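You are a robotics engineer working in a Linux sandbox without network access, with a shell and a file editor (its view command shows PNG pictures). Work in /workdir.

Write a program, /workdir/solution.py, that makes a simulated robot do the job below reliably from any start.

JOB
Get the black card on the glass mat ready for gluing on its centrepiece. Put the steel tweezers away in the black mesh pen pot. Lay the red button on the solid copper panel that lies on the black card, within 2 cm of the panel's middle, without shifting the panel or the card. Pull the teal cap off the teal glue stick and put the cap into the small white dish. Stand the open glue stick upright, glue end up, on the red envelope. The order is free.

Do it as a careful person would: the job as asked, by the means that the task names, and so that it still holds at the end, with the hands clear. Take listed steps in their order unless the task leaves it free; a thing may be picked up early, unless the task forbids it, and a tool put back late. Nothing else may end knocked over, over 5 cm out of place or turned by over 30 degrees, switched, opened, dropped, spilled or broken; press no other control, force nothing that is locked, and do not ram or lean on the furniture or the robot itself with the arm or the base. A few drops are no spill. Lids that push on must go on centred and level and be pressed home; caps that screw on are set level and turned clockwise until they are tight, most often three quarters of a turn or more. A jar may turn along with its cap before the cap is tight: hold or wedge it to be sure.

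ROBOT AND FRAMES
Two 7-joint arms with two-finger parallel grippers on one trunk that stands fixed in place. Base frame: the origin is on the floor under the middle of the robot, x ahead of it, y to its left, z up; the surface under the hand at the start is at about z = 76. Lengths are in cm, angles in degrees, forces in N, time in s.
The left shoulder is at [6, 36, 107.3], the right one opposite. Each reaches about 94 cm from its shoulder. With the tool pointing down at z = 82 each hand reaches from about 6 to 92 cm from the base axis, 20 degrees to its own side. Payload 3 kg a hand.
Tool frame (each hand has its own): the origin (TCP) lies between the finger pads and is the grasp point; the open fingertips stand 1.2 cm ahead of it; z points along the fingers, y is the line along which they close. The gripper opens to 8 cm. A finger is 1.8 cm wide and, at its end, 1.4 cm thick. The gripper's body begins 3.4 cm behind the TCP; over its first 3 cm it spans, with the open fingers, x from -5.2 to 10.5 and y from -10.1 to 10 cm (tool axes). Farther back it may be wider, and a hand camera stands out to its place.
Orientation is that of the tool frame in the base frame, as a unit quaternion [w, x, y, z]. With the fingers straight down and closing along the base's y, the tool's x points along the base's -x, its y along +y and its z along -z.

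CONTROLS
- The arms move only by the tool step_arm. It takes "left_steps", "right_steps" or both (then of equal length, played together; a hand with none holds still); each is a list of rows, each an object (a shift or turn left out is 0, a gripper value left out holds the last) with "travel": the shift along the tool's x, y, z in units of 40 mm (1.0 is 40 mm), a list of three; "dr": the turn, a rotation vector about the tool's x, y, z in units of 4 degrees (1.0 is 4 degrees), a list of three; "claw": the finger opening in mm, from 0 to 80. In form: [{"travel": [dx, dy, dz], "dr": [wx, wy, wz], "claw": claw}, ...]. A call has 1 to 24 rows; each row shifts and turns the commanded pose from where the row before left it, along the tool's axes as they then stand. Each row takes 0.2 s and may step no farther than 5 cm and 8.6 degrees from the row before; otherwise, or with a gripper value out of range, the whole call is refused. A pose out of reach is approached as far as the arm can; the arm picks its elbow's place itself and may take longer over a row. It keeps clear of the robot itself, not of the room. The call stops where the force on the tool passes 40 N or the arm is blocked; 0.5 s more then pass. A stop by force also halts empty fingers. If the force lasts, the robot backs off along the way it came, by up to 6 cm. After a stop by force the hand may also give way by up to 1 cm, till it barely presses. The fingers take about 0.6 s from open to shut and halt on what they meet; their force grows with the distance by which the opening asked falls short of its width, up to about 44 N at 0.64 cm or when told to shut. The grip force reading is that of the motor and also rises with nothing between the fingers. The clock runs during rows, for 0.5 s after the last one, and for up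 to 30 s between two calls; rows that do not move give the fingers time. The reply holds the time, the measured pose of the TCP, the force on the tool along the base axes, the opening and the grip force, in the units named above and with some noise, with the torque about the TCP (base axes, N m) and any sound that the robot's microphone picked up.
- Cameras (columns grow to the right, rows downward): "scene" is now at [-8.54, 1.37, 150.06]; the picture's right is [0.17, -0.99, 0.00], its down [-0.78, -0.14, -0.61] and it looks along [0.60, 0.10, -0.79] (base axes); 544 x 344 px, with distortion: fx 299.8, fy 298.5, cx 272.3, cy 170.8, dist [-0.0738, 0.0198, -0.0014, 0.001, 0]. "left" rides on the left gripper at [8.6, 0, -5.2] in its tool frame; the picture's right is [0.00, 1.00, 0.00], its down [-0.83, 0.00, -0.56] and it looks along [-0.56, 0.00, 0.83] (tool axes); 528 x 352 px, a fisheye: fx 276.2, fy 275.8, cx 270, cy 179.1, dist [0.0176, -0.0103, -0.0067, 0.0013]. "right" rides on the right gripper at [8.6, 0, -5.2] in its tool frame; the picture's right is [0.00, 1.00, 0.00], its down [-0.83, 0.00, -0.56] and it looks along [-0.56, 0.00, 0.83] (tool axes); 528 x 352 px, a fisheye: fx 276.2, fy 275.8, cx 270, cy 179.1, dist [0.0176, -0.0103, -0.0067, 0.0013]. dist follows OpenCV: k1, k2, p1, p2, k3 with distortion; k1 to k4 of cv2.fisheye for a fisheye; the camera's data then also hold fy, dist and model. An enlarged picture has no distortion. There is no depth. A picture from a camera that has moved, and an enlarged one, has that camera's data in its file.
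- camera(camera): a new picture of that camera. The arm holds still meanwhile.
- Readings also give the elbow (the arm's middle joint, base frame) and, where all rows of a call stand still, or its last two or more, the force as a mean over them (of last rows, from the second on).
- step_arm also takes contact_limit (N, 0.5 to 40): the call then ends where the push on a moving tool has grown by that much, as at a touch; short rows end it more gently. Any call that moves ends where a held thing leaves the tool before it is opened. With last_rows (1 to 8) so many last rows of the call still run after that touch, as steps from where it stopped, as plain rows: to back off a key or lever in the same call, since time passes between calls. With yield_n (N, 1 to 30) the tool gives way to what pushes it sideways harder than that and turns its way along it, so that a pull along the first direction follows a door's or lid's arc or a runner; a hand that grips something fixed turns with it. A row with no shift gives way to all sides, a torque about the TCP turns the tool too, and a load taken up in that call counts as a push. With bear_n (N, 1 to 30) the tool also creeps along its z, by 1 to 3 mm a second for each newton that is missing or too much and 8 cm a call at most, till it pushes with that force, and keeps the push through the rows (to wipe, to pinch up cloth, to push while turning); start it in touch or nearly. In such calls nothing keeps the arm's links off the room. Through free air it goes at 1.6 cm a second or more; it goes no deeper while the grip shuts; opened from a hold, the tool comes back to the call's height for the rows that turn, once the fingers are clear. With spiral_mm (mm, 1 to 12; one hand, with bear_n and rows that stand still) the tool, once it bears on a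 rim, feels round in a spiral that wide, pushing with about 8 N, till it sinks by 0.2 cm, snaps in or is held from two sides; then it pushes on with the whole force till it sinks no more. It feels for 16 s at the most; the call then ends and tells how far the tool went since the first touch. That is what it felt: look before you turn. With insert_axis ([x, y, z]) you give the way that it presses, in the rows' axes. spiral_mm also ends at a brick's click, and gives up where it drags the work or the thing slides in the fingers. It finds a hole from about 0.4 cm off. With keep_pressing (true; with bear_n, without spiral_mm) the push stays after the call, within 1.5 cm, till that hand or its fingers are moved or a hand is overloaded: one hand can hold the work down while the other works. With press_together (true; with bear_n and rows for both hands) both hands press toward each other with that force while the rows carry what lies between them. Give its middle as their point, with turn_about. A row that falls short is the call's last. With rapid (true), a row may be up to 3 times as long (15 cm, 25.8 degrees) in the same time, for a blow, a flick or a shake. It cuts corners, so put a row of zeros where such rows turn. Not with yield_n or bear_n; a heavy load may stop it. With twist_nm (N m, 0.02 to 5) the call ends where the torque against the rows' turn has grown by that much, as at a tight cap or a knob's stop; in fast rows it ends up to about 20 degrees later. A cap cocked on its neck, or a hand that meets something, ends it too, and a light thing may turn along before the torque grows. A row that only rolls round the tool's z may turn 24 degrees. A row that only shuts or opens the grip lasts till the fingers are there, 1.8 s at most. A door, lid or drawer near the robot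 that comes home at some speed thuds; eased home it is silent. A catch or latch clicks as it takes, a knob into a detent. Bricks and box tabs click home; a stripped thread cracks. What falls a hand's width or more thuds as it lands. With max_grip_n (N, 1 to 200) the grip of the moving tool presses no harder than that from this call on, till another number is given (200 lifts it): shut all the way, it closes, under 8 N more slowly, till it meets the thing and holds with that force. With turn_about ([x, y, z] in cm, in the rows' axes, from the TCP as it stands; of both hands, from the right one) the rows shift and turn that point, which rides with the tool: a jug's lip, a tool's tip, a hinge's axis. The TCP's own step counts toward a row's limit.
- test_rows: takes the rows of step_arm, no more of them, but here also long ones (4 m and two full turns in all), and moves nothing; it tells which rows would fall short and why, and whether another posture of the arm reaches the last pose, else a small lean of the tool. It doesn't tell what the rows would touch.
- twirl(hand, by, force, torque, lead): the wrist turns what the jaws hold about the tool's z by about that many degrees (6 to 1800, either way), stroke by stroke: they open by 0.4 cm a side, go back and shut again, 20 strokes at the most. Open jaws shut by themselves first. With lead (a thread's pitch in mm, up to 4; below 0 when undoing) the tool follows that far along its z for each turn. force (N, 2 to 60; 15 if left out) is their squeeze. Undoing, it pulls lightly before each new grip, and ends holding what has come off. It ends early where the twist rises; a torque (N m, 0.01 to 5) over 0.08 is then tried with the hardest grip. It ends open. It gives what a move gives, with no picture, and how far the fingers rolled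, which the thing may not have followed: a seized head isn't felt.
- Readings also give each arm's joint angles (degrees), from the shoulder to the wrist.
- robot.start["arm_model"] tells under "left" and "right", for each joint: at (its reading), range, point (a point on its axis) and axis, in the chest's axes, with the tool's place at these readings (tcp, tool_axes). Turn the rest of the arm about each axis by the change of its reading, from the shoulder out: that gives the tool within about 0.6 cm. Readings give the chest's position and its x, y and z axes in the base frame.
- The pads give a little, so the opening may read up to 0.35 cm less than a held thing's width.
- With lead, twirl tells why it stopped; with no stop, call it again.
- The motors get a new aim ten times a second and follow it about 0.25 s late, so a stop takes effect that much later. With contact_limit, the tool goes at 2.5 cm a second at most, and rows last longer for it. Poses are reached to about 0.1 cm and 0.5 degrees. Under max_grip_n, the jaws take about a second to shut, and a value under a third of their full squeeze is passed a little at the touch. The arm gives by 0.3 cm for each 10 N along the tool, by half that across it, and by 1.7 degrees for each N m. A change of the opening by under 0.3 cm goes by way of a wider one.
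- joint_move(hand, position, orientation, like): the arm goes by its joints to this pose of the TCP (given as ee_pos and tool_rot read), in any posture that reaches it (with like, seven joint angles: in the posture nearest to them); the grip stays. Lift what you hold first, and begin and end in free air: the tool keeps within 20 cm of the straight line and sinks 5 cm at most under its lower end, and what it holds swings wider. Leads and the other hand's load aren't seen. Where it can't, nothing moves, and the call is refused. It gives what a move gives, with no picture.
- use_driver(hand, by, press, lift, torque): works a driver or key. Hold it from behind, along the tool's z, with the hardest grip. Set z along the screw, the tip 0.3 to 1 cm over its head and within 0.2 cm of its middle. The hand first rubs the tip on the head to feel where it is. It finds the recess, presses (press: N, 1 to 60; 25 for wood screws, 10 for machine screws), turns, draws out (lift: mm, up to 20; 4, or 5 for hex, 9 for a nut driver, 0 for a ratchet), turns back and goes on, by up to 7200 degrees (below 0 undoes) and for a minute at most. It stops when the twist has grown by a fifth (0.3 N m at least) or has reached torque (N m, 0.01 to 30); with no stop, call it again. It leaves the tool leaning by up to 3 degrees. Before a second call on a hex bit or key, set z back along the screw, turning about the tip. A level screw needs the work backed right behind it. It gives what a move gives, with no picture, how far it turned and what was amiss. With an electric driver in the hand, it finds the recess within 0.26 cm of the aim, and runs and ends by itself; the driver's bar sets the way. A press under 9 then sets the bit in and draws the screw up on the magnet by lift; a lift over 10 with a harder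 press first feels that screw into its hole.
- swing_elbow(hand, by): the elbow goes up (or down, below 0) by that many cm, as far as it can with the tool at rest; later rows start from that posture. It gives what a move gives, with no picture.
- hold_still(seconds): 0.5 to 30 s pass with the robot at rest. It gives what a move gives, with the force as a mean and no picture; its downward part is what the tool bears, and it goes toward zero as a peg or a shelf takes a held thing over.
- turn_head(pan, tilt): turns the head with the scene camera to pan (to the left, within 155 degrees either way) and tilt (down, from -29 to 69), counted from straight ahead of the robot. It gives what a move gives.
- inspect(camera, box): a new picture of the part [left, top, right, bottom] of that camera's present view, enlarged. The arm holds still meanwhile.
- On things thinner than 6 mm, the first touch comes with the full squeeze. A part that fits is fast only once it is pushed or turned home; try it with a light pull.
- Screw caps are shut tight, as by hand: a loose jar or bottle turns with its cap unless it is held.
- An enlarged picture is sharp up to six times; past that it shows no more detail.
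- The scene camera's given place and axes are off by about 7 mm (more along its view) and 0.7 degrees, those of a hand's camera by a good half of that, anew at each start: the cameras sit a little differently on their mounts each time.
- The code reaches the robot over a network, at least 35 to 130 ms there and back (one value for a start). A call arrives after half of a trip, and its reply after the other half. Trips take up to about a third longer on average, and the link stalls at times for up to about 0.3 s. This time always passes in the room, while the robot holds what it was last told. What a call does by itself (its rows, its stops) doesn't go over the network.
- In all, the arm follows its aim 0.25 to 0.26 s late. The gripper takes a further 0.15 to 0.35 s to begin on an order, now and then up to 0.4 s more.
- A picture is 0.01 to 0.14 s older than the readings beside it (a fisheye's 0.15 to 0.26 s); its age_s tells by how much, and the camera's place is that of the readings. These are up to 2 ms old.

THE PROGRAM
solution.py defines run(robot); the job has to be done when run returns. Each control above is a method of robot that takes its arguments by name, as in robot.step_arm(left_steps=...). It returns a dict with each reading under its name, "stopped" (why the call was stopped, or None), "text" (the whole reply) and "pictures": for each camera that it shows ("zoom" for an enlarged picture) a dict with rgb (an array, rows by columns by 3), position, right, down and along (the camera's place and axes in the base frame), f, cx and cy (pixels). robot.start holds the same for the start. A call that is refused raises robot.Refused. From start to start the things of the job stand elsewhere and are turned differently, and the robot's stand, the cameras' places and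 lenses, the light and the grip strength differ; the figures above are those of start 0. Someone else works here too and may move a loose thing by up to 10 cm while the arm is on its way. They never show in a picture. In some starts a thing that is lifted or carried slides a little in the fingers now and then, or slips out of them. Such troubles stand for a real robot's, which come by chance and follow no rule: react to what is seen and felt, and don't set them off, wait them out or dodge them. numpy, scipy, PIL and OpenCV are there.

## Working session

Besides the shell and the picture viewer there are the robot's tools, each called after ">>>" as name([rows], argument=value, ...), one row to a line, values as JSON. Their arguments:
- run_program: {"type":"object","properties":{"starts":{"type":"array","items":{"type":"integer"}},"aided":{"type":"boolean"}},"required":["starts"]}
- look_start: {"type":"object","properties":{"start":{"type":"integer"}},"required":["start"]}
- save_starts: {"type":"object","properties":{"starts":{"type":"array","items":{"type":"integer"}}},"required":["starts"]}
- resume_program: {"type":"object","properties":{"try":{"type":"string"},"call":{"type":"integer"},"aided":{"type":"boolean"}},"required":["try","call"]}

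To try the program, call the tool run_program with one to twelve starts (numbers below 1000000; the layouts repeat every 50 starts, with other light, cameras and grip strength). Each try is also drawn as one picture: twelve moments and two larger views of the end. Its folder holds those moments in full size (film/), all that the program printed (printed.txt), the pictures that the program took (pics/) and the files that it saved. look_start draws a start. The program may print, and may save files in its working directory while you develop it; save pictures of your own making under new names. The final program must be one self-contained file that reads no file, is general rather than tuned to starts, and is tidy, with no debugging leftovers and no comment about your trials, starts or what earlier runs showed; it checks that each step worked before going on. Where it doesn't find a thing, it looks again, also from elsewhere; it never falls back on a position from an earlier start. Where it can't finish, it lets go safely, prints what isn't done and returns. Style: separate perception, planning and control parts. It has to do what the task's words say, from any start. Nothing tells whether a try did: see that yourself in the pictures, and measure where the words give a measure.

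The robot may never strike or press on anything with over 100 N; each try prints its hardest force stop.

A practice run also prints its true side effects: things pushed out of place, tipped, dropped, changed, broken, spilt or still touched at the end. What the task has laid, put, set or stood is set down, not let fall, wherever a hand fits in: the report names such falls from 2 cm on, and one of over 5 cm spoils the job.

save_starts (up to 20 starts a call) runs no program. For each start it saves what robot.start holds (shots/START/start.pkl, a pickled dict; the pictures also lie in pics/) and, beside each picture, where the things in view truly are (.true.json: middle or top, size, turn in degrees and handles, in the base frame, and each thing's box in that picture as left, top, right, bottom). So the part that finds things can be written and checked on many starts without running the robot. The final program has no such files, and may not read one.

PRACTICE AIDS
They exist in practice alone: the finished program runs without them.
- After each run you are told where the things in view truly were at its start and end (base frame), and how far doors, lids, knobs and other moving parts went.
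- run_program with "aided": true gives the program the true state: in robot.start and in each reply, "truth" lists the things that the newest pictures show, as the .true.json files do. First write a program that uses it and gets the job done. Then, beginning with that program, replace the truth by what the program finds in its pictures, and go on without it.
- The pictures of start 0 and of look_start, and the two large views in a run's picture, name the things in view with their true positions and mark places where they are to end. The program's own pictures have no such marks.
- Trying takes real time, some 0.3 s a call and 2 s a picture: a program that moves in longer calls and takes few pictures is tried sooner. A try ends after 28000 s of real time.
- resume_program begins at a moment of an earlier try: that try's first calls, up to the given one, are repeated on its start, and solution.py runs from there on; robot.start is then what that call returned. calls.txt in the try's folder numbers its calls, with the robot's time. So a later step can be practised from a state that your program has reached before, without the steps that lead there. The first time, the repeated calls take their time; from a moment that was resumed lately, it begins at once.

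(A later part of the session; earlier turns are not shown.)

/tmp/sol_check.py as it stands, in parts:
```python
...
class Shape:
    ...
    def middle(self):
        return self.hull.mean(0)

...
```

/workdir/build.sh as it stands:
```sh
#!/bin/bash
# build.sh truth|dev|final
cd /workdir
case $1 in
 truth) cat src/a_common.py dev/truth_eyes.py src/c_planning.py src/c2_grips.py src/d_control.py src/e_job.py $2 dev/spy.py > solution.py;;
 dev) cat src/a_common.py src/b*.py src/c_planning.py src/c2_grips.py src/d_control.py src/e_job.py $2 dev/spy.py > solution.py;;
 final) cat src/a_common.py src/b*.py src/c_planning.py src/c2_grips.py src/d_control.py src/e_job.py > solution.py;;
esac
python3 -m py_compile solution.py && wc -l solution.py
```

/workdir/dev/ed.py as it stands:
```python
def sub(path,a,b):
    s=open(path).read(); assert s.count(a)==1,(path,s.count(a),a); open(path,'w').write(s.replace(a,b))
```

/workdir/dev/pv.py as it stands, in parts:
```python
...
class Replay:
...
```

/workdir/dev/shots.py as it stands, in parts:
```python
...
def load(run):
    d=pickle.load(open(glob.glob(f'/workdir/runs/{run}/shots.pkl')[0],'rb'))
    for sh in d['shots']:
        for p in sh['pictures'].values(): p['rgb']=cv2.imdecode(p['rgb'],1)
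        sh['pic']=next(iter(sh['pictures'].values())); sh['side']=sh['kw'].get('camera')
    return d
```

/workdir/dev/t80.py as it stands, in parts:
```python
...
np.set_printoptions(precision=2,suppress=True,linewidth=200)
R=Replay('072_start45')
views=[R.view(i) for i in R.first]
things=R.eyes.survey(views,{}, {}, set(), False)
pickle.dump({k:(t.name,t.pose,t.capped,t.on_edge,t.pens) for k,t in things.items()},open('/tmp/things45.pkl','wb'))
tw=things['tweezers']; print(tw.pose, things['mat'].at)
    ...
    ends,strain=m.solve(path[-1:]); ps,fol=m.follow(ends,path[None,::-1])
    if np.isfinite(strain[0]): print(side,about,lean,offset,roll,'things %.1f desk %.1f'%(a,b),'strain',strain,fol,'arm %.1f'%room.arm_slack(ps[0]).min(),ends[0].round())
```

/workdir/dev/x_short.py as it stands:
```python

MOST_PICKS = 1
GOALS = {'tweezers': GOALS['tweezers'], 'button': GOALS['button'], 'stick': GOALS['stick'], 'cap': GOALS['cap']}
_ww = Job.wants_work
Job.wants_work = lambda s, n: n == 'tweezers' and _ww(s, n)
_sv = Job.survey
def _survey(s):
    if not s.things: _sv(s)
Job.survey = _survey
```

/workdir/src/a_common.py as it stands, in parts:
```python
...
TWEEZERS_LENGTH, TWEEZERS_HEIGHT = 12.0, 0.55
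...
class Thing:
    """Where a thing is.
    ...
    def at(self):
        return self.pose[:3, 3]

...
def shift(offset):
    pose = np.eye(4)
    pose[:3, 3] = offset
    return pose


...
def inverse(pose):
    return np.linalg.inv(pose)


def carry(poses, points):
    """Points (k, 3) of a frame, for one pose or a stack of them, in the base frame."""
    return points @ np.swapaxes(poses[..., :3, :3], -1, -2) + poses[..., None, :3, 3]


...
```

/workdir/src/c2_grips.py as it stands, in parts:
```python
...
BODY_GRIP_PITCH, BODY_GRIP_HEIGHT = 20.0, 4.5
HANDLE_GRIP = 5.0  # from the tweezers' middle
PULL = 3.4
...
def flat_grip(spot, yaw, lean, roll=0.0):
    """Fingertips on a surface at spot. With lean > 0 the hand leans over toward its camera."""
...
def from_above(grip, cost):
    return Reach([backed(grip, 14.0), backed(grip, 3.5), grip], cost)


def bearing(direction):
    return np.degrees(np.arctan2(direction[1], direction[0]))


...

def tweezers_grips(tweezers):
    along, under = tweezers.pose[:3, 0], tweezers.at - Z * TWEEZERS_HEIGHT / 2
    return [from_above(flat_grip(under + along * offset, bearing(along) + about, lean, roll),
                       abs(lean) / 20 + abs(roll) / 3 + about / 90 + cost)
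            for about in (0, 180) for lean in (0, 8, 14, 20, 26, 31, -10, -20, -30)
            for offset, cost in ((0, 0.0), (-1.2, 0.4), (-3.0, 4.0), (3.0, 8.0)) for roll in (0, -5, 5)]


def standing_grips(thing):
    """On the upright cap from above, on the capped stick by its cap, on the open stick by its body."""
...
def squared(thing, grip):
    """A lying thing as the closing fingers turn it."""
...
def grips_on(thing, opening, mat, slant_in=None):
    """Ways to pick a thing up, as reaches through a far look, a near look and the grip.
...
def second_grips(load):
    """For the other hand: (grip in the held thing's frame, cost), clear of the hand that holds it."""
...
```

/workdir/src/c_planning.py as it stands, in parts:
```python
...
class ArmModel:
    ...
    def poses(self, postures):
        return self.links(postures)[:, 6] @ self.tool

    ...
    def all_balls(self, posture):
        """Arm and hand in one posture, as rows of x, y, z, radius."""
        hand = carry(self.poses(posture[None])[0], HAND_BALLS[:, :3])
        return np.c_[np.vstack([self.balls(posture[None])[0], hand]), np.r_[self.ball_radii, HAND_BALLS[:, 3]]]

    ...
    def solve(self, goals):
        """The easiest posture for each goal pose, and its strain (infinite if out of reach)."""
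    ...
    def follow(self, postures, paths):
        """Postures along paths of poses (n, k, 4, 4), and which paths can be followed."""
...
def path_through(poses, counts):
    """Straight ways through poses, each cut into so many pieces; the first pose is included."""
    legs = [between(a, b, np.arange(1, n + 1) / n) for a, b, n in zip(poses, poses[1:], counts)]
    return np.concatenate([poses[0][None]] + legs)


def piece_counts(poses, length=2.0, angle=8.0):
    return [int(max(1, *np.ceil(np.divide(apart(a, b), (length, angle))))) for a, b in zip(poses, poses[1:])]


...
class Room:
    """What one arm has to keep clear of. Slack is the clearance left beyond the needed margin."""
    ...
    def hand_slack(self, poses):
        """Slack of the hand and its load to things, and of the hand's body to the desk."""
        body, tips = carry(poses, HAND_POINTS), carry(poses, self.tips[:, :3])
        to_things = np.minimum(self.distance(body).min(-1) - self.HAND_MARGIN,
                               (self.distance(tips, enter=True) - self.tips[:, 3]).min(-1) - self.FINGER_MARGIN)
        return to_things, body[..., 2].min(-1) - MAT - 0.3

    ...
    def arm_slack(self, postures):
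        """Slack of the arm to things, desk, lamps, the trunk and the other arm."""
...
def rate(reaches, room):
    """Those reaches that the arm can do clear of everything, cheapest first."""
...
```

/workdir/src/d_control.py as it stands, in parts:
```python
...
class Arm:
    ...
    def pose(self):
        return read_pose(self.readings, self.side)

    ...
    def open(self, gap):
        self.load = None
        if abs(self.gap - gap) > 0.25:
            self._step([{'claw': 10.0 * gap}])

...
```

View /tmp/m.png

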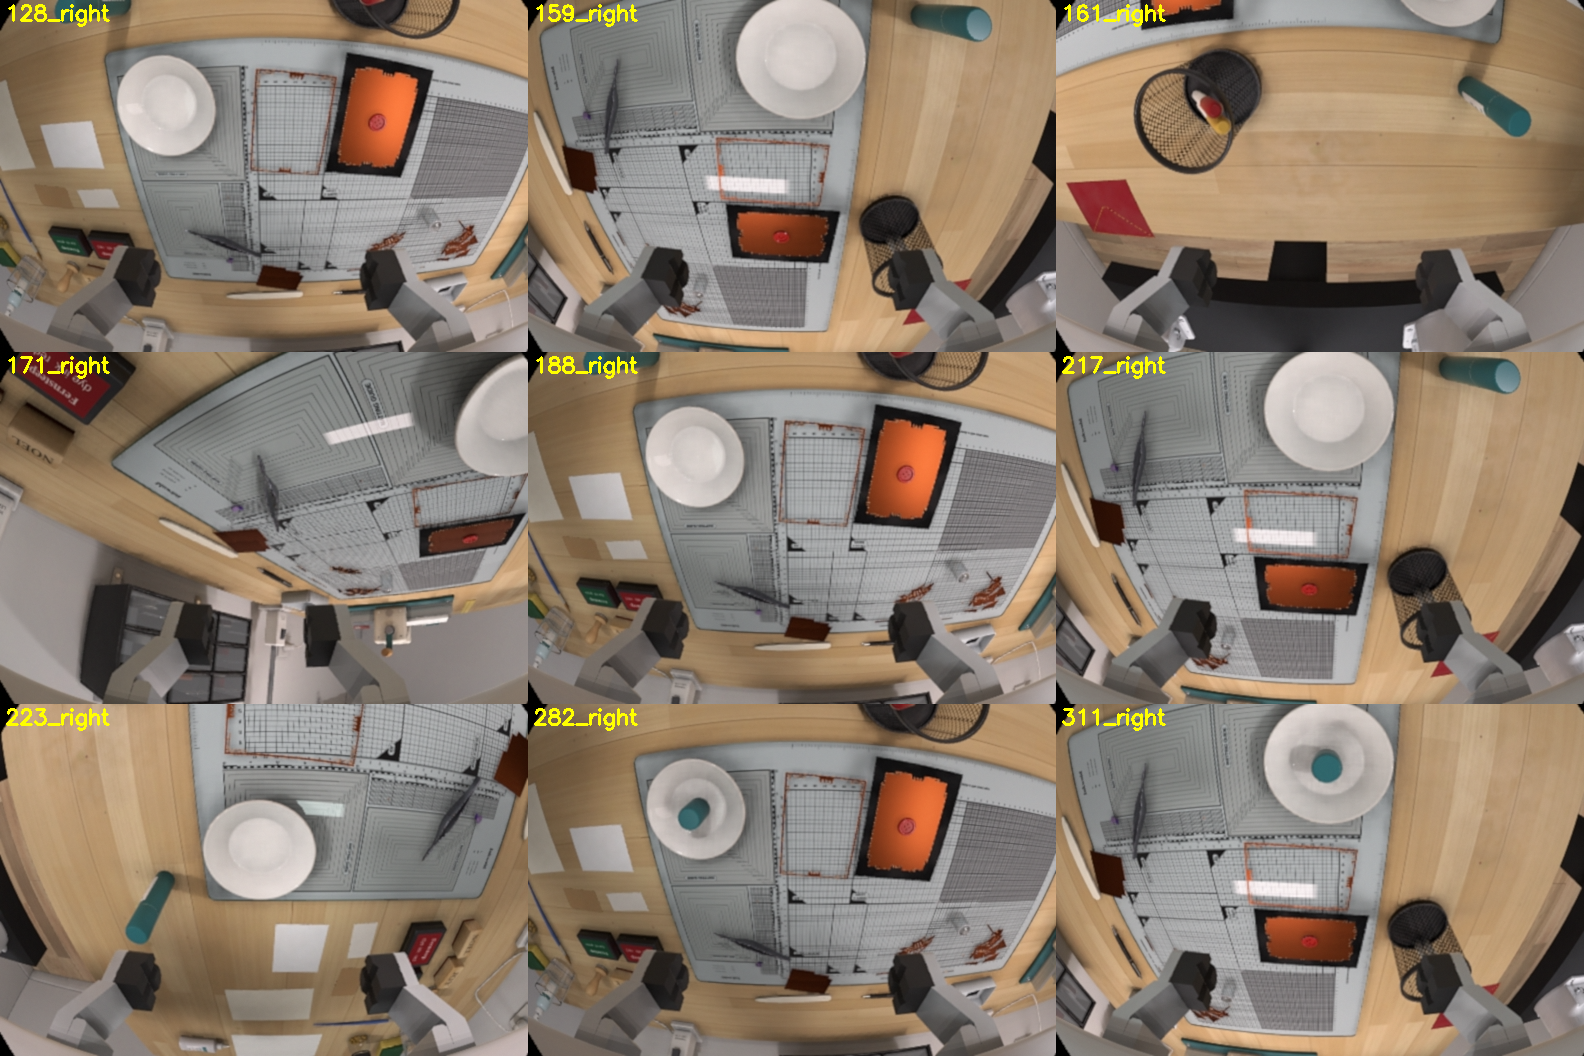

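```bash
cd /workdir && sed -n 150,300p src/c2_grips.py; cat > dev/t81.py <<'E'
from pp import *
np.set_printoptions(precision=2,suppress=True,linewidth=200)
R=Replay('072_start45')
things={k:Thing(*v) for k,v in pickle.load(open('/tmp/things45.pkl','rb')).items()}
m=R.arms['right'].model; o=R.arms['left'].model
for dy in (0,10):
  tw=replace(things['tweezers'],pose=shift((0,dy,0))@things['tweezers'].pose); print('dy',dy)
  room=Room([],m,3.4,None,o.all_balls(o.parked),True,'dish')
  along, under = tw.pose[:3, 0], tw.at - Z * TWEEZERS_HEIGHT / 2
  for (about,lean),offset,slant in itertools.product(((0,20),(0,26),(0,31),(180,-30),(180,-40),(180,-45),(180,-50)),(0,-1.2),(0,-12,-22,-32,-42)):
    r=from_above(flat_grip(under + along * offset, bearing(along) + about+slant, lean, 0),0)
    path=path_through(r.poses,piece_counts(r.poses,2.5))
    a,b=np.min(room.hand_slack(path),1)
    ends,strain=m.solve(path[-1:]); ps,fol=m.follow(ends,path[None,::-1])
    if np.isfinite(strain[0]): print(about,lean,offset,slant,'desk %.1f'%b,'strain',strain,fol,'arm %.1f'%room.arm_slack(ps[0]).min(),ends[0].round())
E
dev/py dev/t81.py; python3 - <<'E'
import json,glob,collections
c=collections.Counter()
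for s in range(30):
    for f in glob.glob(f'/workdir/shots/{s}/**/*.true.json',recursive=True):
        d=json.load(open(f)); d=d if isinstance(d,list) else d.get('things',d)
        p=[t for t in d if t['name']=='copper spacer panel']
        if p: c[tuple(round(v) for v in p[0]['centre'][:2])]+=1; break
print(sorted(c.items()))
E
```

```text
def rests(load, lying_too):
    """How a held thing may be set down, as (its pose over a spot at the origin, cost).

    The cap may be let go a little tilted, since it rights itself; the tweezers, with their points on the desk.
    """
    if load.name == 'button':
        return [(np.eye(4), 0.0)]
    if load.name == 'tweezers':
        points = shift(TWEEZERS_LENGTH / 2 * X)
        return [(shift(Z * TWEEZERS_HEIGHT / 2) @ inverse(points) @ turn(Y, -slope) @ points @ turn(X, roll), slope / 3)
                for slope in (0, 22, 33) for roll in (0, 180)]
    outward = inverse(load.pose)[:3, 2] * [-1, -1, 0] + 1e-6 * X  # from the thing's axis toward the hand
    turns = []
    if can_stand(load):
        tilts = (0, 8, 16) if load.name == 'cap' else (0,)
        turns += [(turn(unit(np.cross(outward, Z)), tilt), tilt / 5) for tilt in tilts]
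    if lying_too:
        slopes = (0, 22) if load.name == 'cap' else (0,)
        turns += [(turn(Y, slope) @ inverse(frame((0, 0, 0), outward, Z)), 5.0 + slope / 5) for slope in slopes]
    below, options = CAP_LENGTH / 2 * (load.name == 'cap'), []
    for rest, cost in turns:
        height = below * abs(rest[2, 2]) + CAP_RADIUS * np.hypot(rest[2, 0], rest[2, 1])
        middle = carry(rest, load.balls()[:, :3]).mean(0) * [1, 1, 0]
        options.append((shift(height * Z - middle) @ rest, cost))
    return options


def set_downs(load, spots, lying_too=False):
    """Ways to set the held thing on one of the spots, given as (point on the surface, cost)."""
    reaches = []
    for (spot, cost), (rest, rest_cost), yaw in itertools.product(spots, rests(load, lying_too), YAWS):
        tool = shift(spot) @ turn(Z, yaw) @ rest @ inverse(load.pose)
        look = lifted(tool, HOVER[load.name])
        if load.name == 'stick' and rest[2, 2] > 0.8:
            look = shift(-7 * unit(tool[:3, 2] * [1, 1, 0])) @ look
        reaches.append(Reach([look, lifted(tool, min(MOST_SLIDE, HOVER[load.name] - 1)), tool], cost + rest_cost))
    return reaches


def spots_on(place):
    """Where to set a thing down on the panel, the dish or the envelope, as (point, cost)."""
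    if place.name != 'envelope':
        return [(place.at + Z * DISH_FLOOR * (place.name == 'dish'), 0.0)]
    return [(carry(place.pose, np.array([[u, v, 0]]))[0], np.hypot(u, v) / 4)
            for u, v in itertools.product((0, -2.5, 2.5, -4.5, 4.5), (0, -2.2, 2.2))]


def free_spots(things):
    """Bare places on the near part of the desk, as (point, cost)."""
    x, y, _ = things['mat'].at
    spots = np.array([[x - DESK_EDGE + inward, y + across, DESK]
                      for inward in (12, 16, 20) for across in range(-32, 33, 4)])
    free = np.full(len(spots), 12.0)
    for thing in things.values():
        radius = {'envelope': 8, 'dish': 8, 'pot': 8}.get(thing.name, 4)
        free = np.minimum(free, level_distance(spots, thing.at) - radius)
    costs = (12 - free) / 4 + np.abs(spots[:, 1]) / 30
    return [(spots[i], costs[i]) for i in np.argsort(costs)[:8]]


def ways_aside(load, things, rooms):
    """Ways to set the load on a bare place; a round thing so that an arm in one of the rooms can stand it up."""
    reaches = set_downs(load, free_spots(things), lying_too=True)
    laid = {i: replace(load, pose=reach.poses[-1] @ load.pose) for i, reach in enumerate(reaches)}
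    regrips = [replace(min(lying_grips(thing), key=lambda grip: grip.cost), tag=i)
               for i, thing in laid.items() if not thing.upright]
    costs = {i: 10.0 * (not thing.upright) for i, thing in laid.items()}
    for regrip in (regrip for room in rooms for regrip in rate(regrips, room)):
        costs[regrip.tag] = min(costs[regrip.tag], regrip.cost)
    return [replace(reach, cost=reach.cost + costs[i]) for i, reach in enumerate(reaches)]


def ways_into_pot(load, pot):
    """Ways to lower the tweezers point first into the pot, clear of pens and wall, the fingers over the rim."""
    spots = np.array([pot.at + radius * heading(angle) for radius in (0.6, 1.3, 1.9, 2.4) for angle in YAWS])
    lines = spots[:, None] + Z * np.arange(0.5, 13.5, 0.5)[:, None]
    free = POT_FOOT_RADIUS - 0.1 - level_distance(spots, pot.at)
    for foot, top in pot.pens:
        free = np.minimum(free, distance_to_rod(lines, foot, top).min(1) - PEN_RADIUS)
    chosen = []
    for i in np.argsort(-free):
        if len(chosen) < 4 and all(level_distance(spots[i], spots[j]) > 1.5 for j in chosen):
            chosen.append(i)
    reaches = []
    for i, yaw in itertools.product(chosen, YAWS):
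        hanging = frame(spots[i] + Z * (POT_FLOOR + TWEEZERS_LENGTH / 2), heading(yaw), Z)
        tool = hanging @ inverse(load.pose)
        tool = lifted(tool, max(0.0, pot.at[2] + POT_HEIGHT + 0.6 - carry(tool, toes(3.0))[:, 2].min()))
        reaches.append(Reach([lifted(tool, 14.0), lifted(tool, 1.6), tool], 5 * (free.max() - free[i])))
    return reaches


def ways_to_place(load, place):
    return ways_into_pot(load, place) if place.name == 'pot' else set_downs(load, spots_on(place))


def hands_clearance(a, b):
    """Distance between two hands' bodies at these poses."""
    points = carry(inverse(a) @ b, HAND_POINTS)
    return min(np.linalg.norm(points - np.clip(points, low, high), axis=1).min() for low, high in HAND_BOXES)


def last_grip(name):
    """The grip, in the thing's frame, in which the stick or the tweezers go to their place."""
    return side_grip(BODY_GRIP_PITCH, BODY_GRIP_HEIGHT) if name == 'stick' else frame(HANDLE_GRIP * X, -X, Z)


def second_grips(load):
    """For the other hand: (grip in the held thing's frame, cost), clear of the hand that holds it."""
    holder = inverse(load.pose)
    if load.name == 'stick':
        facing = bearing(holder[:3, 2]) + 180
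        return [(turn(Z, facing) @ last_grip('stick'), 0.0)]
    if holder[0, 3] > HANDLE_GRIP - 3.2:
        return []
    grips = [(last_grip('tweezers') @ turn(Z, roll) @ turn(Y, pitch), abs(pitch) / 10 + roll / 600)
             for roll in (0, 180) for pitch in (0, -15, 15)]
    clear = [(grip, cost) for grip, cost in grips
             if min(hands_clearance(holder, backed(grip, back)) for back in (0, 2, 4, 6)) > 1.0]
    return sorted(clear, key=lambda option: option[1])[:2]


def meetings(load, toward, things):
    """Ways for two hands to meet on a held thing: (holder's reach, other hand's reach).

    toward is the side (+1 left, -1 right) from which the other hand comes. The holder's
    reach is the way by which it will leave, backward.
    """
    holder = inverse(load.pose)
    goal = things['envelope' if load.name == 'stick' else 'pot'].at
    grips, pairs = second_grips(load), []
    for x, y, rise, yaw in itertools.product((36, 44, 52), (-10, 0, 10, 20), (3, 9, 15), (0, -25, 25, -50, 50)):
        spot = np.array([x, y, MAT + rise])
        if level_distance(spot, things['panel'].at) < 13:
            continue
        cost = rise / 12 + abs(yaw) / 100 + level_distance(spot, goal) / 60
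        if load.name == 'stick':
            facing = bearing(holder[:3, 2])
            places = [shift(spot) @ turn(Z, 90 * toward + yaw - facing)]
        else:
            places = [shift(spot + 6 * Z) @ turn(Z, 90 * toward + yaw) @ turn(Y, -slope) for slope in (30, 50)]
        for place, (grip, grip_cost) in itertools.product(places, grips):
            first, second = place @ holder, place @ grip
            leave = lifted(first, PULL) if load.name == 'stick' else backed(first, 3.0)
            pairs.append((Reach([backed(leave, 6), leave, first], cost, len(pairs)),
                          Reach([backed(second, 7), backed(second, 3.5), second], cost + grip_cost, len(pairs))))
    return pairs


dy 0
0 26 -1.2 -32 desk 1.3 strain [1.29] [ True] arm 3.0 [  8.  81.   7.  38.   2.  36. -20.]
0 26 -1.2 -42 desk 1.3 strain [1.] [ True] arm 3.1 [10. 79.  4. 41. -2. 34. -6.]
0 31 0 -32 desk 0.3 strain [1.04] [ True] arm 3.6 [  8.  81.   7.  41.   4.  29. -22.]
0 31 0 -42 desk 0.3 strain [0.85] [ True] arm 3.7 [10. 79.  4. 43. -1. 26. -6.]
0 31 -1.2 -22 desk 0.3 strain [0.7] [ True] arm 3.3 [  6.  78.  10.  45.  11.  31. -39.]
0 31 -1.2 -32 desk 0.3 strain [0.55] [ True] arm 3.4 [  7.  76.   7.  49.   6.  26. -24.]
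0 31 -1.2 -42 desk 0.3 strain [0.54] [ True] arm 3.5 [ 9. 76.  4. 51. -0. 23. -7.]
180 -30 0 -32 desk 2.6 strain [1.9] [ True] arm 3.6 [   5.   82.   16.   38.   -8.   32. -198.]
180 -30 0 -42 desk 2.6 strain [1.2] [ True] arm 3.6 [   9.   81.    8.   41.   -7.   29. -184.]
180 -30 -1.2 -32 desk 2.6 strain [1.09] [ True] arm 3.6 [   2.   78.   17.   47.  -11.   28. -197.]
180 -30 -1.2 -42 desk 2.6 strain [0.73] [ True] arm 3.4 [   7.   76.    9.   49.   -8.   25. -183.]
180 -40 0 -12 desk 1.4 strain [2.24] [ True] arm 3.6 [  9.  81.   4.  41.  39.  32. 113.]
180 -40 0 -32 desk 1.4 strain [1.09] [ True] arm 4.3 [  -1.   79.   24.   52.  -17.   14. -196.]
180 -40 0 -42 desk 1.4 strain [0.78] [ True] arm 4.1 [   6.   77.   10.   53.  -13.   10. -180.]
180 -40 -1.2 -12 desk 1.4 strain [1.3] [ True] arm 3.4 [  8.  77.   4.  47.  42.  30. 109.]
180 -40 -1.2 -32 desk 1.4 strain [1.03] [ True] arm 4.3 [  -4.   77.   24.   57.  -18.   12. -195.]
180 -40 -1.2 -42 desk 1.4 strain [0.76] [ True] arm 4.1 [   4.   75.   11.   58.  -14.    8. -180.]
180 -45 0 -12 desk 0.8 strain [1.11] [ True] arm 3.7 [  6.  79.  10.  45.  44.  27. 104.]
180 -45 0 -22 desk 0.8 strain [1.45] [ True] arm 3.7 [ 11.  77.   3.  49.  51.  19. 110.]
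180 -45 0 -32 desk 0.8 strain [1.08] [ True] arm 2.5 [  -4.   81.   28.   54.  -23.    7. -194.]
180 -45 0 -42 desk 0.8 strain [0.82] [ True] arm 2.3 [   5.   78.   11.   56.  -18.    3. -176.]
180 -45 -1.2 0 desk 0.8 strain [1.47] [ True] arm 4.2 [ 2. 82. 14. 39. 37. 39. 97.]
180 -45 -1.2 -12 desk 0.8 strain [0.8] [ True] arm 3.6 [  5.  76.  10.  51.  47.  26. 100.]
180 -45 -1.2 -22 desk 0.8 strain [1.07] [ True] arm 3.6 [ 10.  74.   5.  54.  53.  18. 106.]
180 -45 -1.2 -32 desk 0.8 strain [1.04] [ True] arm 2.5 [  -6.   79.   27.   59.  -23.    5. -194.]
180 -45 -1.2 -42 desk 0.8 strain [0.8] [ True] arm 2.2 [   3.   75.   11.   60.  -20.    1. -175.]
180 -50 0 -12 desk 0.1 strain [0.89] [ True] arm 3.8 [ 4. 78. 14. 47. 51. 25. 94.]
180 -50 0 -22 desk 0.1 strain [0.88] [ True] arm 3.8 [ 7. 77. 13. 51. 55. 14. 99.]
180 -50 0 -32 desk 0.1 strain [1.18] [ True] arm 0.6 [  -6.   83.   31.   55.  -28.    1. -193.]
180 -50 0 -42 desk 0.1 strain [0.87] [ True] arm -0.1 [   4.   79.   10.   56.  -24.   -4. -170.]
180 -50 -1.2 0 desk 0.1 strain [1.16] [ True] arm 3.8 [ 1. 81. 15. 42. 46. 38. 89.]
180 -50 -1.2 -12 desk 0.1 strain [0.79] [ True] arm 3.8 [ 4. 75. 13. 52. 56. 24. 90.]
180 -50 -1.2 -22 desk 0.1 strain [0.85] [ True] arm 3.8 [ 6. 75. 13. 54. 59. 14. 94.]
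180 -50 -1.2 -32 desk 0.1 strain [0.98] [ True] arm 3.8 [ 10.  75.   9.  54.  62.   5. 103.]
180 -50 -1.2 -42 desk 0.1 strain [0.86] [ True] arm -0.3 [   3.   77.   10.   60.  -26.   -6. -168.]
dy 10
180 -40 -1.2 -32 desk 1.4 strain [2.13] [ True] arm 4.2 [  12.   86.   13.   36.   -6.   19. -193.]
180 -40 -1.2 -42 desk 1.4 strain [1.85] [ True] arm 3.9 [  16.   85.    5.   37.  -11.   18. -173.]
180 -45 -1.2 -32 desk 0.8 strain [1.48] [ True] arm 2.4 [   9.   85.   19.   42.  -14.   10. -191.]
180 -45 -1.2 -42 desk 0.8 strain [1.3] [ True] arm 1.7 [  15.   84.    4.   42.  -15.    9. -169.]
180 -50 -1.2 -32 desk 0.1 strain [1.47] [ True] arm 0.6 [   8.   86.   20.   44.  -13.    3. -193.]
180 -50 -1.2 -42 desk 0.1 strain [1.28] [ True] arm -0.5 [  16.   85.    1.   44.  -17.    2. -165.]
[((54, 4), 4), ((54, 10), 3), ((54, 14), 9), ((54, 20), 5), ((59, 10), 2), ((59, 14), 2), ((59, 20), 1), ((64, 4), 1), ((69, 10), 3)]
```

```bash
cd /workdir && cp -r src src_bak_1630 && cat src/b4_calibration.py | head -40; python3 - <<'E'
import sys; sys.path.insert(0,'dev')
from ed import sub
sub('src/c2_grips.py','''def tweezers_grips(tweezers):
    along, under = tweezers.pose[:3, 0], tweezers.at - Z * TWEEZERS_HEIGHT / 2
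    return [from_above(flat_grip(under + along * offset, bearing(along) + about, lean, roll),
                       abs(lean) / 20 + abs(roll) / 3 + about / 90 + cost)
            for about in (0, 180) for lean in (0, 8, 14, 20, 26, 31, -10, -20, -30)
            for offset, cost in ((0, 0.0), (-1.2, 0.4), (-3.0, 4.0), (3.0, 8.0)) for roll in (0, -5, 5)]
''','''def tweezers_grips(tweezers):
    """A roll lifts the pads off the surface, so it will only do at the thick middle."""
    along, under = tweezers.pose[:3, 0], tweezers.at - Z * TWEEZERS_HEIGHT / 2
    places = [(offset, roll, (abs(offset) + abs(roll)) / 3) for offset in (0, -1.2) for roll in (0, -5, 5)]
    return [from_above(flat_grip(under + along * offset, bearing(along) + about, lean, roll),
                       abs(lean) / 20 + about / 90 + cost)
            for about in (0, 180) for lean in (0, 8, 14, 20, 26, 31, -10, -20, -30, -40, -47)
            for offset, roll, cost in places + [(-3.0, 0, 4.0), (3.0, 0, 8.0)]]
''')
E
cat > dev/t82.py <<'E'
from pp import *
np.set_printoptions(precision=2,suppress=True,linewidth=200)
R=Replay('072_start45')
things={k:Thing(*v) for k,v in pickle.load(open('/tmp/things45.pkl','rb')).items()}
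def desc(r,tw):
    g=inverse(tw.pose)@r.poses[-1]
    toe=carry(g,np.array([[0,0,1.2]]))[0]
    lean=np.degrees(np.arcsin(g[2,0])); roll=np.degrees(np.arcsin(g[2,1])); 
    return 'yaw %4.0f lean %3.0f roll %2.0f toe %.1f cost %.1f elbow %.0f'%((bearing(g[:3,1])-90+90)%360-90,-lean,roll,toe[0],r.cost,r.postures[-1][3])
for dx,dy in itertools.product((-15,-10,-5,0),(0,5,10,15)):
  th={k:replace(t,pose=shift((dx,dy,0))@t.pose) for k,t in things.items()}; tw=th['tweezers']
  for slant in (False,True):
    out=[]
    for side,other in (('right','left'),('left','right')):
      m=R.arms[side].model; o=R.arms[other].model
      room=Room([th['dish'],th['stick']],m,3.4+0.9*slant,None,o.all_balls(o.parked),True,'dish')
      rs=rate(grips_on(tw,3.4,th['mat'],room if slant else None),room)
      if rs:
        load=replace(squared(tw,rs[0].poses[-1]),pose=inverse(rs[0].poses[-1])@squared(tw,rs[0].poses[-1]).pose)
        out.append(f'{side} {desc(rs[0],tw)} n{len(rs)} second {[round(c,1) for _,c in second_grips(load)]}')
    print(tw.at[:2].round(),'slant' if slant else '     ',' | '.join(out))
    if out: break
E
dev/py dev/t82.py
```

```text
# ---- Calibration ----------------------------------------------------------------------

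def hit_level(pose, bearings, level):
    """Where rays of a camera meet a level plane; rays that do not point down end far away."""
    rays = bearings @ pose[:3, :3].T
    return pose[:3, 3] + rays * ((level - pose[2, 3]) / np.minimum(rays[..., 2], -0.01))[..., None]


def balance_colours(views, camera):
    """Sets the camera's gains so that the commonest colour in front of the mat comes out as the desk's wood."""
    grid, samples = level_grid(MOSTLY_WOOD, 0.5, DESK), []
    for view in (view for view in views if view.camera is camera):
        pixels = view.project(grid)
        samples.extend(view.sample(view.rgb, pixels)[view.sample(view.open, pixels) > 0.99] + 1)
    if samples:
        colours = samples / np.sum(samples, 1, keepdims=True)
        typical = np.median(colours, 0)
        for share in (60, 45):
            distances = np.linalg.norm(colours - typical, axis=1)
            typical = np.median(colours[distances <= np.percentile(distances, share)], 0)
        camera.gains = WOOD / typical


def desk_map(view, grid):
    """The fine detail of the view as seen from straight above, and where that is valid."""
    pixels = view.project(grid)
    grey = np.log(view.sample(view.rgb, pixels).mean(2) + 15)
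    valid = (view.sample(view.open, pixels) > 0.99) & (view.distance(grid) < 1.8 * (view.eye[2] - DESK))
    return cv2.GaussianBlur(grey, (0, 0), 0.9) - cv2.GaussianBlur(grey, (0, 0), 4), valid.astype(np.uint8)


def matches(first, second, parts, reach):
    """Marks that two desk maps both show, some from each part: (row, column, shift from one map to the other)."""
    half = 9
    wide = half + reach
    both = cv2.erode(first[1] & second[1], np.ones((2 * half + 1,) * 2), borderValue=0)
    both[:wide] = both[-wide:] = both[:, :wide] = both[:, -wide:] = 0
    for part in parts:
[ 77. -17.]       right yaw    0 lean  -0 roll  0 toe 0.0 cost 0.6 elbow 78 n91 second [0.0, 0.3]
[ 77. -12.]       right yaw    0 lean  -0 roll  0 toe -0.0 cost 0.4 elbow 73 n84 second [0.0, 0.3]
[77. -7.]       right yaw    0 lean  -0 roll  0 toe -0.0 cost 0.3 elbow 65 n85 second [0.0, 0.3]
[77. -2.]       right yaw    0 lean  -0 roll  0 toe 0.0 cost 0.4 elbow 53 n78 second [0.0, 0.3] | left yaw    0 lean  -0 roll -5 toe 0.0 cost 2.2 elbow 51 n36 second [0.0, 0.3]
[ 82. -17.]       right yaw    0 lean  -0 roll  0 toe 0.0 cost 0.4 elbow 56 n81 second [0.0, 0.3]
[ 82. -12.]       right yaw    0 lean  -0 roll  0 toe -0.0 cost 0.6 elbow 45 n73 second [0.0, 0.3]
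[82. -7.]       right yaw    0 lean   8 roll  0 toe 0.3 cost 0.8 elbow 49 n66 second [0.0, 0.3]
[82. -2.]       right yaw    0 lean  14 roll  0 toe 0.5 cost 1.3 elbow 45 n55 second [0.0, 0.3]
[ 87. -17.]       right yaw    0 lean  20 roll  0 toe 0.6 cost 1.5 elbow 50 n55 second [0.0, 0.3]
[ 87. -12.]       right yaw    0 lean  26 roll  0 toe 0.6 cost 1.8 elbow 50 n45 second [0.0, 0.3]
[87. -7.]       right yaw    0 lean  31 roll  0 toe 0.5 cost 2.1 elbow 46 n31 second [0.0, 0.3]
[87. -2.]       right yaw    0 lean  31 roll  0 toe -0.7 cost 3.0 elbow 40 n19 second [0.0, 0.3]
[ 92. -17.]       right yaw  180 lean -47 roll  0 toe -0.8 cost 6.6 elbow 41 n7 second [0.0, 0.3]
[ 92. -12.]       right yaw  176 lean -47 roll  3 toe -0.8 cost 8.9 elbow 42 n3 second [0.0, 0.3]
[92. -7.]       
[92. -7.] slant 
[92. -2.]       
[92. -2.] slant 
```

```bash
cd /workdir && ./build.sh dev dev/x_short.py
```

```text
2250 solution.py
```

>>> run_program(starts=[45,95,145,195], aided=true)

```text
start 45: the program ran to its end; ended at 180 s after 84 calls; force stops 0; side effects: none; picture: runs/073_start45/film.png
truly, at the start (base frame, cm): steel craft tweezers middle [91.6, -17.2, 76.8], turned -122.0 degrees; pen pot middle [59.5, 2.0, 80.9], turned -72.0 degrees; button middle [55.3, 11.6, 76.2], turned 144.0 degrees; copper spacer panel middle [73.7, 4.5, 76.6], turned -93.0 degrees; glue stick middle [60.0, -23.0, 80.3], turned -90.0 degrees; small dish middle [71.4, -18.3, 77.7], turned 29.0 degrees; red envelope middle [42.3, 27.5, 76.0], turned 92.0 degrees; glue stick cap middle [60.0, -23.0, 84.1], turned -90.0 degrees; yellow gel pen cap middle [60.1, -1.6, 86.8], turned -72.0 degrees; red gel pen cap middle [61.1, -1.2, 86.7], turned -72.0 degrees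; red gel pen middle [60.2, 1.5, 82.3], turned -72.0 degrees; yellow gel pen middle [59.2, 1.1, 82.3], turned -72.0 degrees; white background panel middle [76.5, -35.0, 76.0], turned -92.0 degrees; black card panel middle [73.7, 4.7, 76.5], turned -94.0 degrees
truly, at the end (base frame, cm): steel craft tweezers middle [58.4, -0.2, 82.0], turned 124.0 degrees; pen pot middle [59.5, 2.0, 80.9], turned -72.0 degrees; button middle [55.3, 11.6, 76.2], turned 144.0 degrees; copper spacer panel middle [73.7, 4.5, 76.6], turned -93.0 degrees; glue stick middle [60.0, -23.0, 80.3], turned -90.0 degrees; small dish middle [71.4, -18.3, 77.7], turned 29.0 degrees; red envelope middle [42.3, 27.5, 76.0], turned 92.0 degrees; craft glue bottle middle [57.7, -67.0, 77.5], turned -90.0 degrees; glue stick cap middle [60.0, -23.0, 84.1], turned -90.0 degrees; cream card base middle [72.5, -50.5, 76.0], turned -88.0 degrees
truly, parts that move: tweezer leg turns from 0 (shut) to 4 (open) degrees: -0 at the start, -0 to -0 on the way, -0 at the end; sliding press bed slides from 0 (shut) to 170 (open) mm: 0 at the start, 0 to 0 on the way, 0 at the end; press crank turns from 0 (shut) to 360 (open) degrees: 0 at the start, 0 to 0 on the way, 0 at the end
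[56] holding the tweezers
[82] set the tweezers down
[84] done: the tweezers in the pen pot
[84] NOT done: the button on the middle of the copper panel
[84] NOT done: the open glue stick upright on the envelope
[84] NOT done: the cap in the dish
[84] cpu 26.2

start 95: the program ran to its end; ended at 134 s after 62 calls; force stops 0; side effects: none; picture: runs/073_start95/film.png
truly, at the start (base frame, cm): steel craft tweezers middle [91.6, -17.2, 76.8], turned -122.0 degrees; pen pot middle [59.5, 2.0, 80.9], turned -72.0 degrees; button middle [55.3, 11.6, 76.2], turned 144.0 degrees; copper spacer panel middle [73.7, 4.5, 76.6], turned -93.0 degrees; glue stick middle [60.0, -23.0, 80.3], turned -90.0 degrees; small dish middle [71.4, -18.3, 77.7], turned 29.0 degrees; red envelope middle [42.3, 27.5, 76.0], turned 92.0 degrees; red gel pen cap middle [61.1, -1.2, 86.7], turned -72.0 degrees; yellow gel pen cap middle [60.1, -1.6, 86.8], turned -72.0 degrees; glue stick cap middle [60.0, -23.0, 84.1], turned -90.0 degrees; red gel pen middle [60.2, 1.5, 82.3], turned -72.0 degrees; yellow gel pen middle [59.2, 1.1, 82.3], turned -72.0 degrees; black card panel middle [73.7, 4.7, 76.5], turned -94.0 degrees; clear glue cap middle [87.7, 16.1, 78.1], turned -90.0 degrees; glass craft mat middle [84.1, 4.7, 76.2], turned -90.0 degrees; white background panel middle [76.5, -35.0, 76.0], turned -92.0 degrees
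truly, at the end (base frame, cm): steel craft tweezers middle [91.1, -18.4, 76.8], turned -113.0 degrees; pen pot middle [59.5, 2.0, 80.9], turned -72.0 degrees; button middle [55.3, 11.6, 76.2], turned 144.0 degrees; copper spacer panel middle [73.7, 4.5, 76.6], turned -93.0 degrees; glue stick middle [60.0, -23.0, 80.3], turned -90.0 degrees; small dish middle [71.4, -18.3, 77.7], turned 29.0 degrees; red envelope middle [42.3, 27.5, 76.0], turned 92.0 degrees; craft glue bottle middle [57.7, -67.0, 77.5], turned -90.0 degrees; glue stick cap middle [60.0, -23.0, 84.1], turned -90.0 degrees; cream card base middle [72.5, -50.5, 76.0], turned -88.0 degrees
truly, parts that move: tweezer leg turns from 0 (shut) to 4 (open) degrees: -0 at the start, -0 to -0 on the way, -0 at the end; sliding press bed slides from 0 (shut) to 170 (open) mm: 0 at the start, 0 to 0 on the way, 0 at the end; press crank turns from 0 (shut) to 360 (open) degrees: 0 at the start, 0 to 0 on the way, 0 at the end
[56] holding the tweezers
[57] setback: the tweezers slipped out of the fingers
[62] NOT done: the tweezers in the pen pot
[62] NOT done: the button on the middle of the copper panel
[62] NOT done: the open glue stick upright on the envelope
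[62] NOT done: the cap in the dish
[62] cpu 24.9

start 145: the program ran to its end; ended at 208 s after 97 calls; force stops 0; side effects: none; picture: runs/073_start145/film.png
truly, at the start (base frame, cm): steel craft tweezers middle [91.6, -17.2, 76.8], turned -122.0 degrees; pen pot middle [59.5, 2.0, 80.9], turned -72.0 degrees; button middle [55.3, 11.6, 76.2], turned 144.0 degrees; copper spacer panel middle [73.7, 4.5, 76.6], turned -93.0 degrees; glue stick middle [60.0, -23.0, 80.3], turned -90.0 degrees; small dish middle [71.4, -18.3, 77.7], turned 29.0 degrees; red envelope middle [42.3, 27.5, 76.0], turned 92.0 degrees; glue stick cap middle [60.0, -23.0, 84.1], turned -90.0 degrees; yellow gel pen cap middle [60.1, -1.6, 86.8], turned -72.0 degrees; red gel pen cap middle [61.1, -1.2, 86.7], turned -72.0 degrees; yellow gel pen middle [59.2, 1.1, 82.3], turned -72.0 degrees; red gel pen middle [60.2, 1.5, 82.3], turned -72.0 degrees; black card panel middle [73.7, 4.7, 76.5], turned -94.0 degrees; short lamp head middle [85.8, -32.5, 133.6], turned to 0.0 degrees (shut -60.0, open 60.0)
truly, at the end (base frame, cm): steel craft tweezers middle [57.9, 1.0, 82.3], turned 170.0 degrees; pen pot middle [59.4, 1.9, 80.9], turned -73.0 degrees; button middle [55.3, 11.6, 76.2], turned 144.0 degrees; copper spacer panel middle [73.7, 4.5, 76.6], turned -93.0 degrees; glue stick middle [60.0, -23.0, 80.3], turned -90.0 degrees; small dish middle [71.4, -18.3, 77.7], turned 29.0 degrees; red envelope middle [42.3, 27.5, 76.0], turned 92.0 degrees; craft glue bottle middle [57.7, -67.0, 77.5], turned -90.0 degrees; glue stick cap middle [60.0, -23.0, 84.1], turned -90.0 degrees; cream card base middle [72.5, -50.5, 76.0], turned -88.0 degrees
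truly, parts that move: short lamp head turns from -60 (shut) to 60 (open) degrees: 0 at the start, 0 to 0 on the way, 0 at the end; tweezer leg turns from 0 (shut) to 4 (open) degrees: -0 at the start, -0 to -0 on the way, -0 at the end; sliding press bed slides from 0 (shut) to 170 (open) mm: 0 at the start, 0 to 0 on the way, 0 at the end; press crank turns from 0 (shut) to 360 (open) degrees: 0 at the start, 0 to 0 on the way, 0 at the end
[57] holding the tweezers
[64] ~~ tweezers in right off [1.41 0.02 1.54] tilt 31
[65] ~~ tweezers in right off [1.41 0.02 1.54] tilt 31
[68] setback: the left hand did not get hold of the tweezers
[75] ~~ tweezers in right off [1.93 0.05 2.04] tilt 31
[76] ~~ tweezers in right off [1.93 0.05 2.04] tilt 31
[87] ~~ tweezers in left off [-0.32 -0.11 -2.67] tilt 91
[90] ~~ tweezers in left off [-0.34 -0.02 -2.73] tilt 91
[95] set the tweezers down
[97] done: the tweezers in the pen pot
[97] NOT done: the button on the middle of the copper panel
[97] NOT done: the open glue stick upright on the envelope
[97] NOT done: the cap in the dish
[97] cpu 27.0

start 195: the program ran to its end; ended at 135 s after 60 calls; force stops 0; side effects: tweezers is still touched; tweezers leg is still touched; picture: runs/073_start195/film.png
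truly, at the start (base frame, cm): steel craft tweezers middle [91.6, -17.1, 76.8], turned -122.0 degrees; pen pot middle [59.5, 2.0, 80.9], turned -72.0 degrees; button middle [55.3, 11.6, 76.2], turned 144.0 degrees; copper spacer panel middle [73.7, 4.5, 76.6], turned -93.0 degrees; glue stick middle [60.0, -23.0, 80.3], turned -90.0 degrees; small dish middle [71.4, -18.3, 77.7], turned 29.0 degrees; red envelope middle [42.3, 27.5, 76.0], turned 92.0 degrees; glue stick cap middle [60.0, -23.0, 84.1], turned -90.0 degrees; short lamp head middle [85.8, -32.5, 133.6], turned to 0.0 degrees (shut -60.0, open 60.0); red gel pen cap middle [61.1, -1.2, 86.7], turned -72.0 degrees; yellow gel pen cap middle [60.1, -1.6, 86.8], turned -72.0 degrees; red gel pen middle [60.2, 1.5, 82.3], turned -72.0 degrees; yellow gel pen middle [59.2, 1.1, 82.3], turned -72.0 degrees; black card panel middle [73.7, 4.7, 76.5], turned -94.0 degrees; clear glue cap middle [87.7, 16.1, 78.1], turned -90.0 degrees
truly, at the end (base frame, cm): steel craft tweezers middle [35.2, -54.0, 95.0], turned 2.0 degrees; pen pot middle [59.5, 2.0, 80.9], turned -72.0 degrees; button middle [55.3, 11.6, 76.2], turned 144.0 degrees; copper spacer panel middle [73.7, 4.5, 76.6], turned -93.0 degrees; glue stick middle [60.0, -23.0, 80.3], turned -90.0 degrees; small dish middle [71.4, -18.3, 77.7], turned 29.0 degrees; red envelope middle [42.3, 27.5, 76.0], turned 92.0 degrees; tweezer leg middle [35.1, -54.3, 94.6], turned to -0.0 degrees (shut 0.0, open 4.0); craft glue bottle middle [57.7, -67.0, 77.5], turned -90.0 degrees; glue stick cap middle [60.0, -23.0, 84.1], turned -90.0 degrees; cream card base middle [72.5, -50.5, 76.0], turned -88.0 degrees
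truly, parts that move: short lamp head turns from -60 (shut) to 60 (open) degrees: 0 at the start, 0 to 0 on the way, 0 at the end; tweezer leg turns from 0 (shut) to 4 (open) degrees: -0 at the start, -0 to -0 on the way, -0 at the end; sliding press bed slides from 0 (shut) to 170 (open) mm: 0 at the start, 0 to 0 on the way, 0 at the end; press crank turns from 0 (shut) to 360 (open) degrees: 0 at the start, 0 to 0 on the way, 0 at the end
[56] holding the tweezers
[57] setback: the tweezers slipped out of the fingers
[60] NOT done: the tweezers in the pen pot
[60] NOT done: the button on the middle of the copper panel
[60] NOT done: the open glue stick upright on the envelope
[60] NOT done: the cap in the dish
[60] cpu 24.0
```

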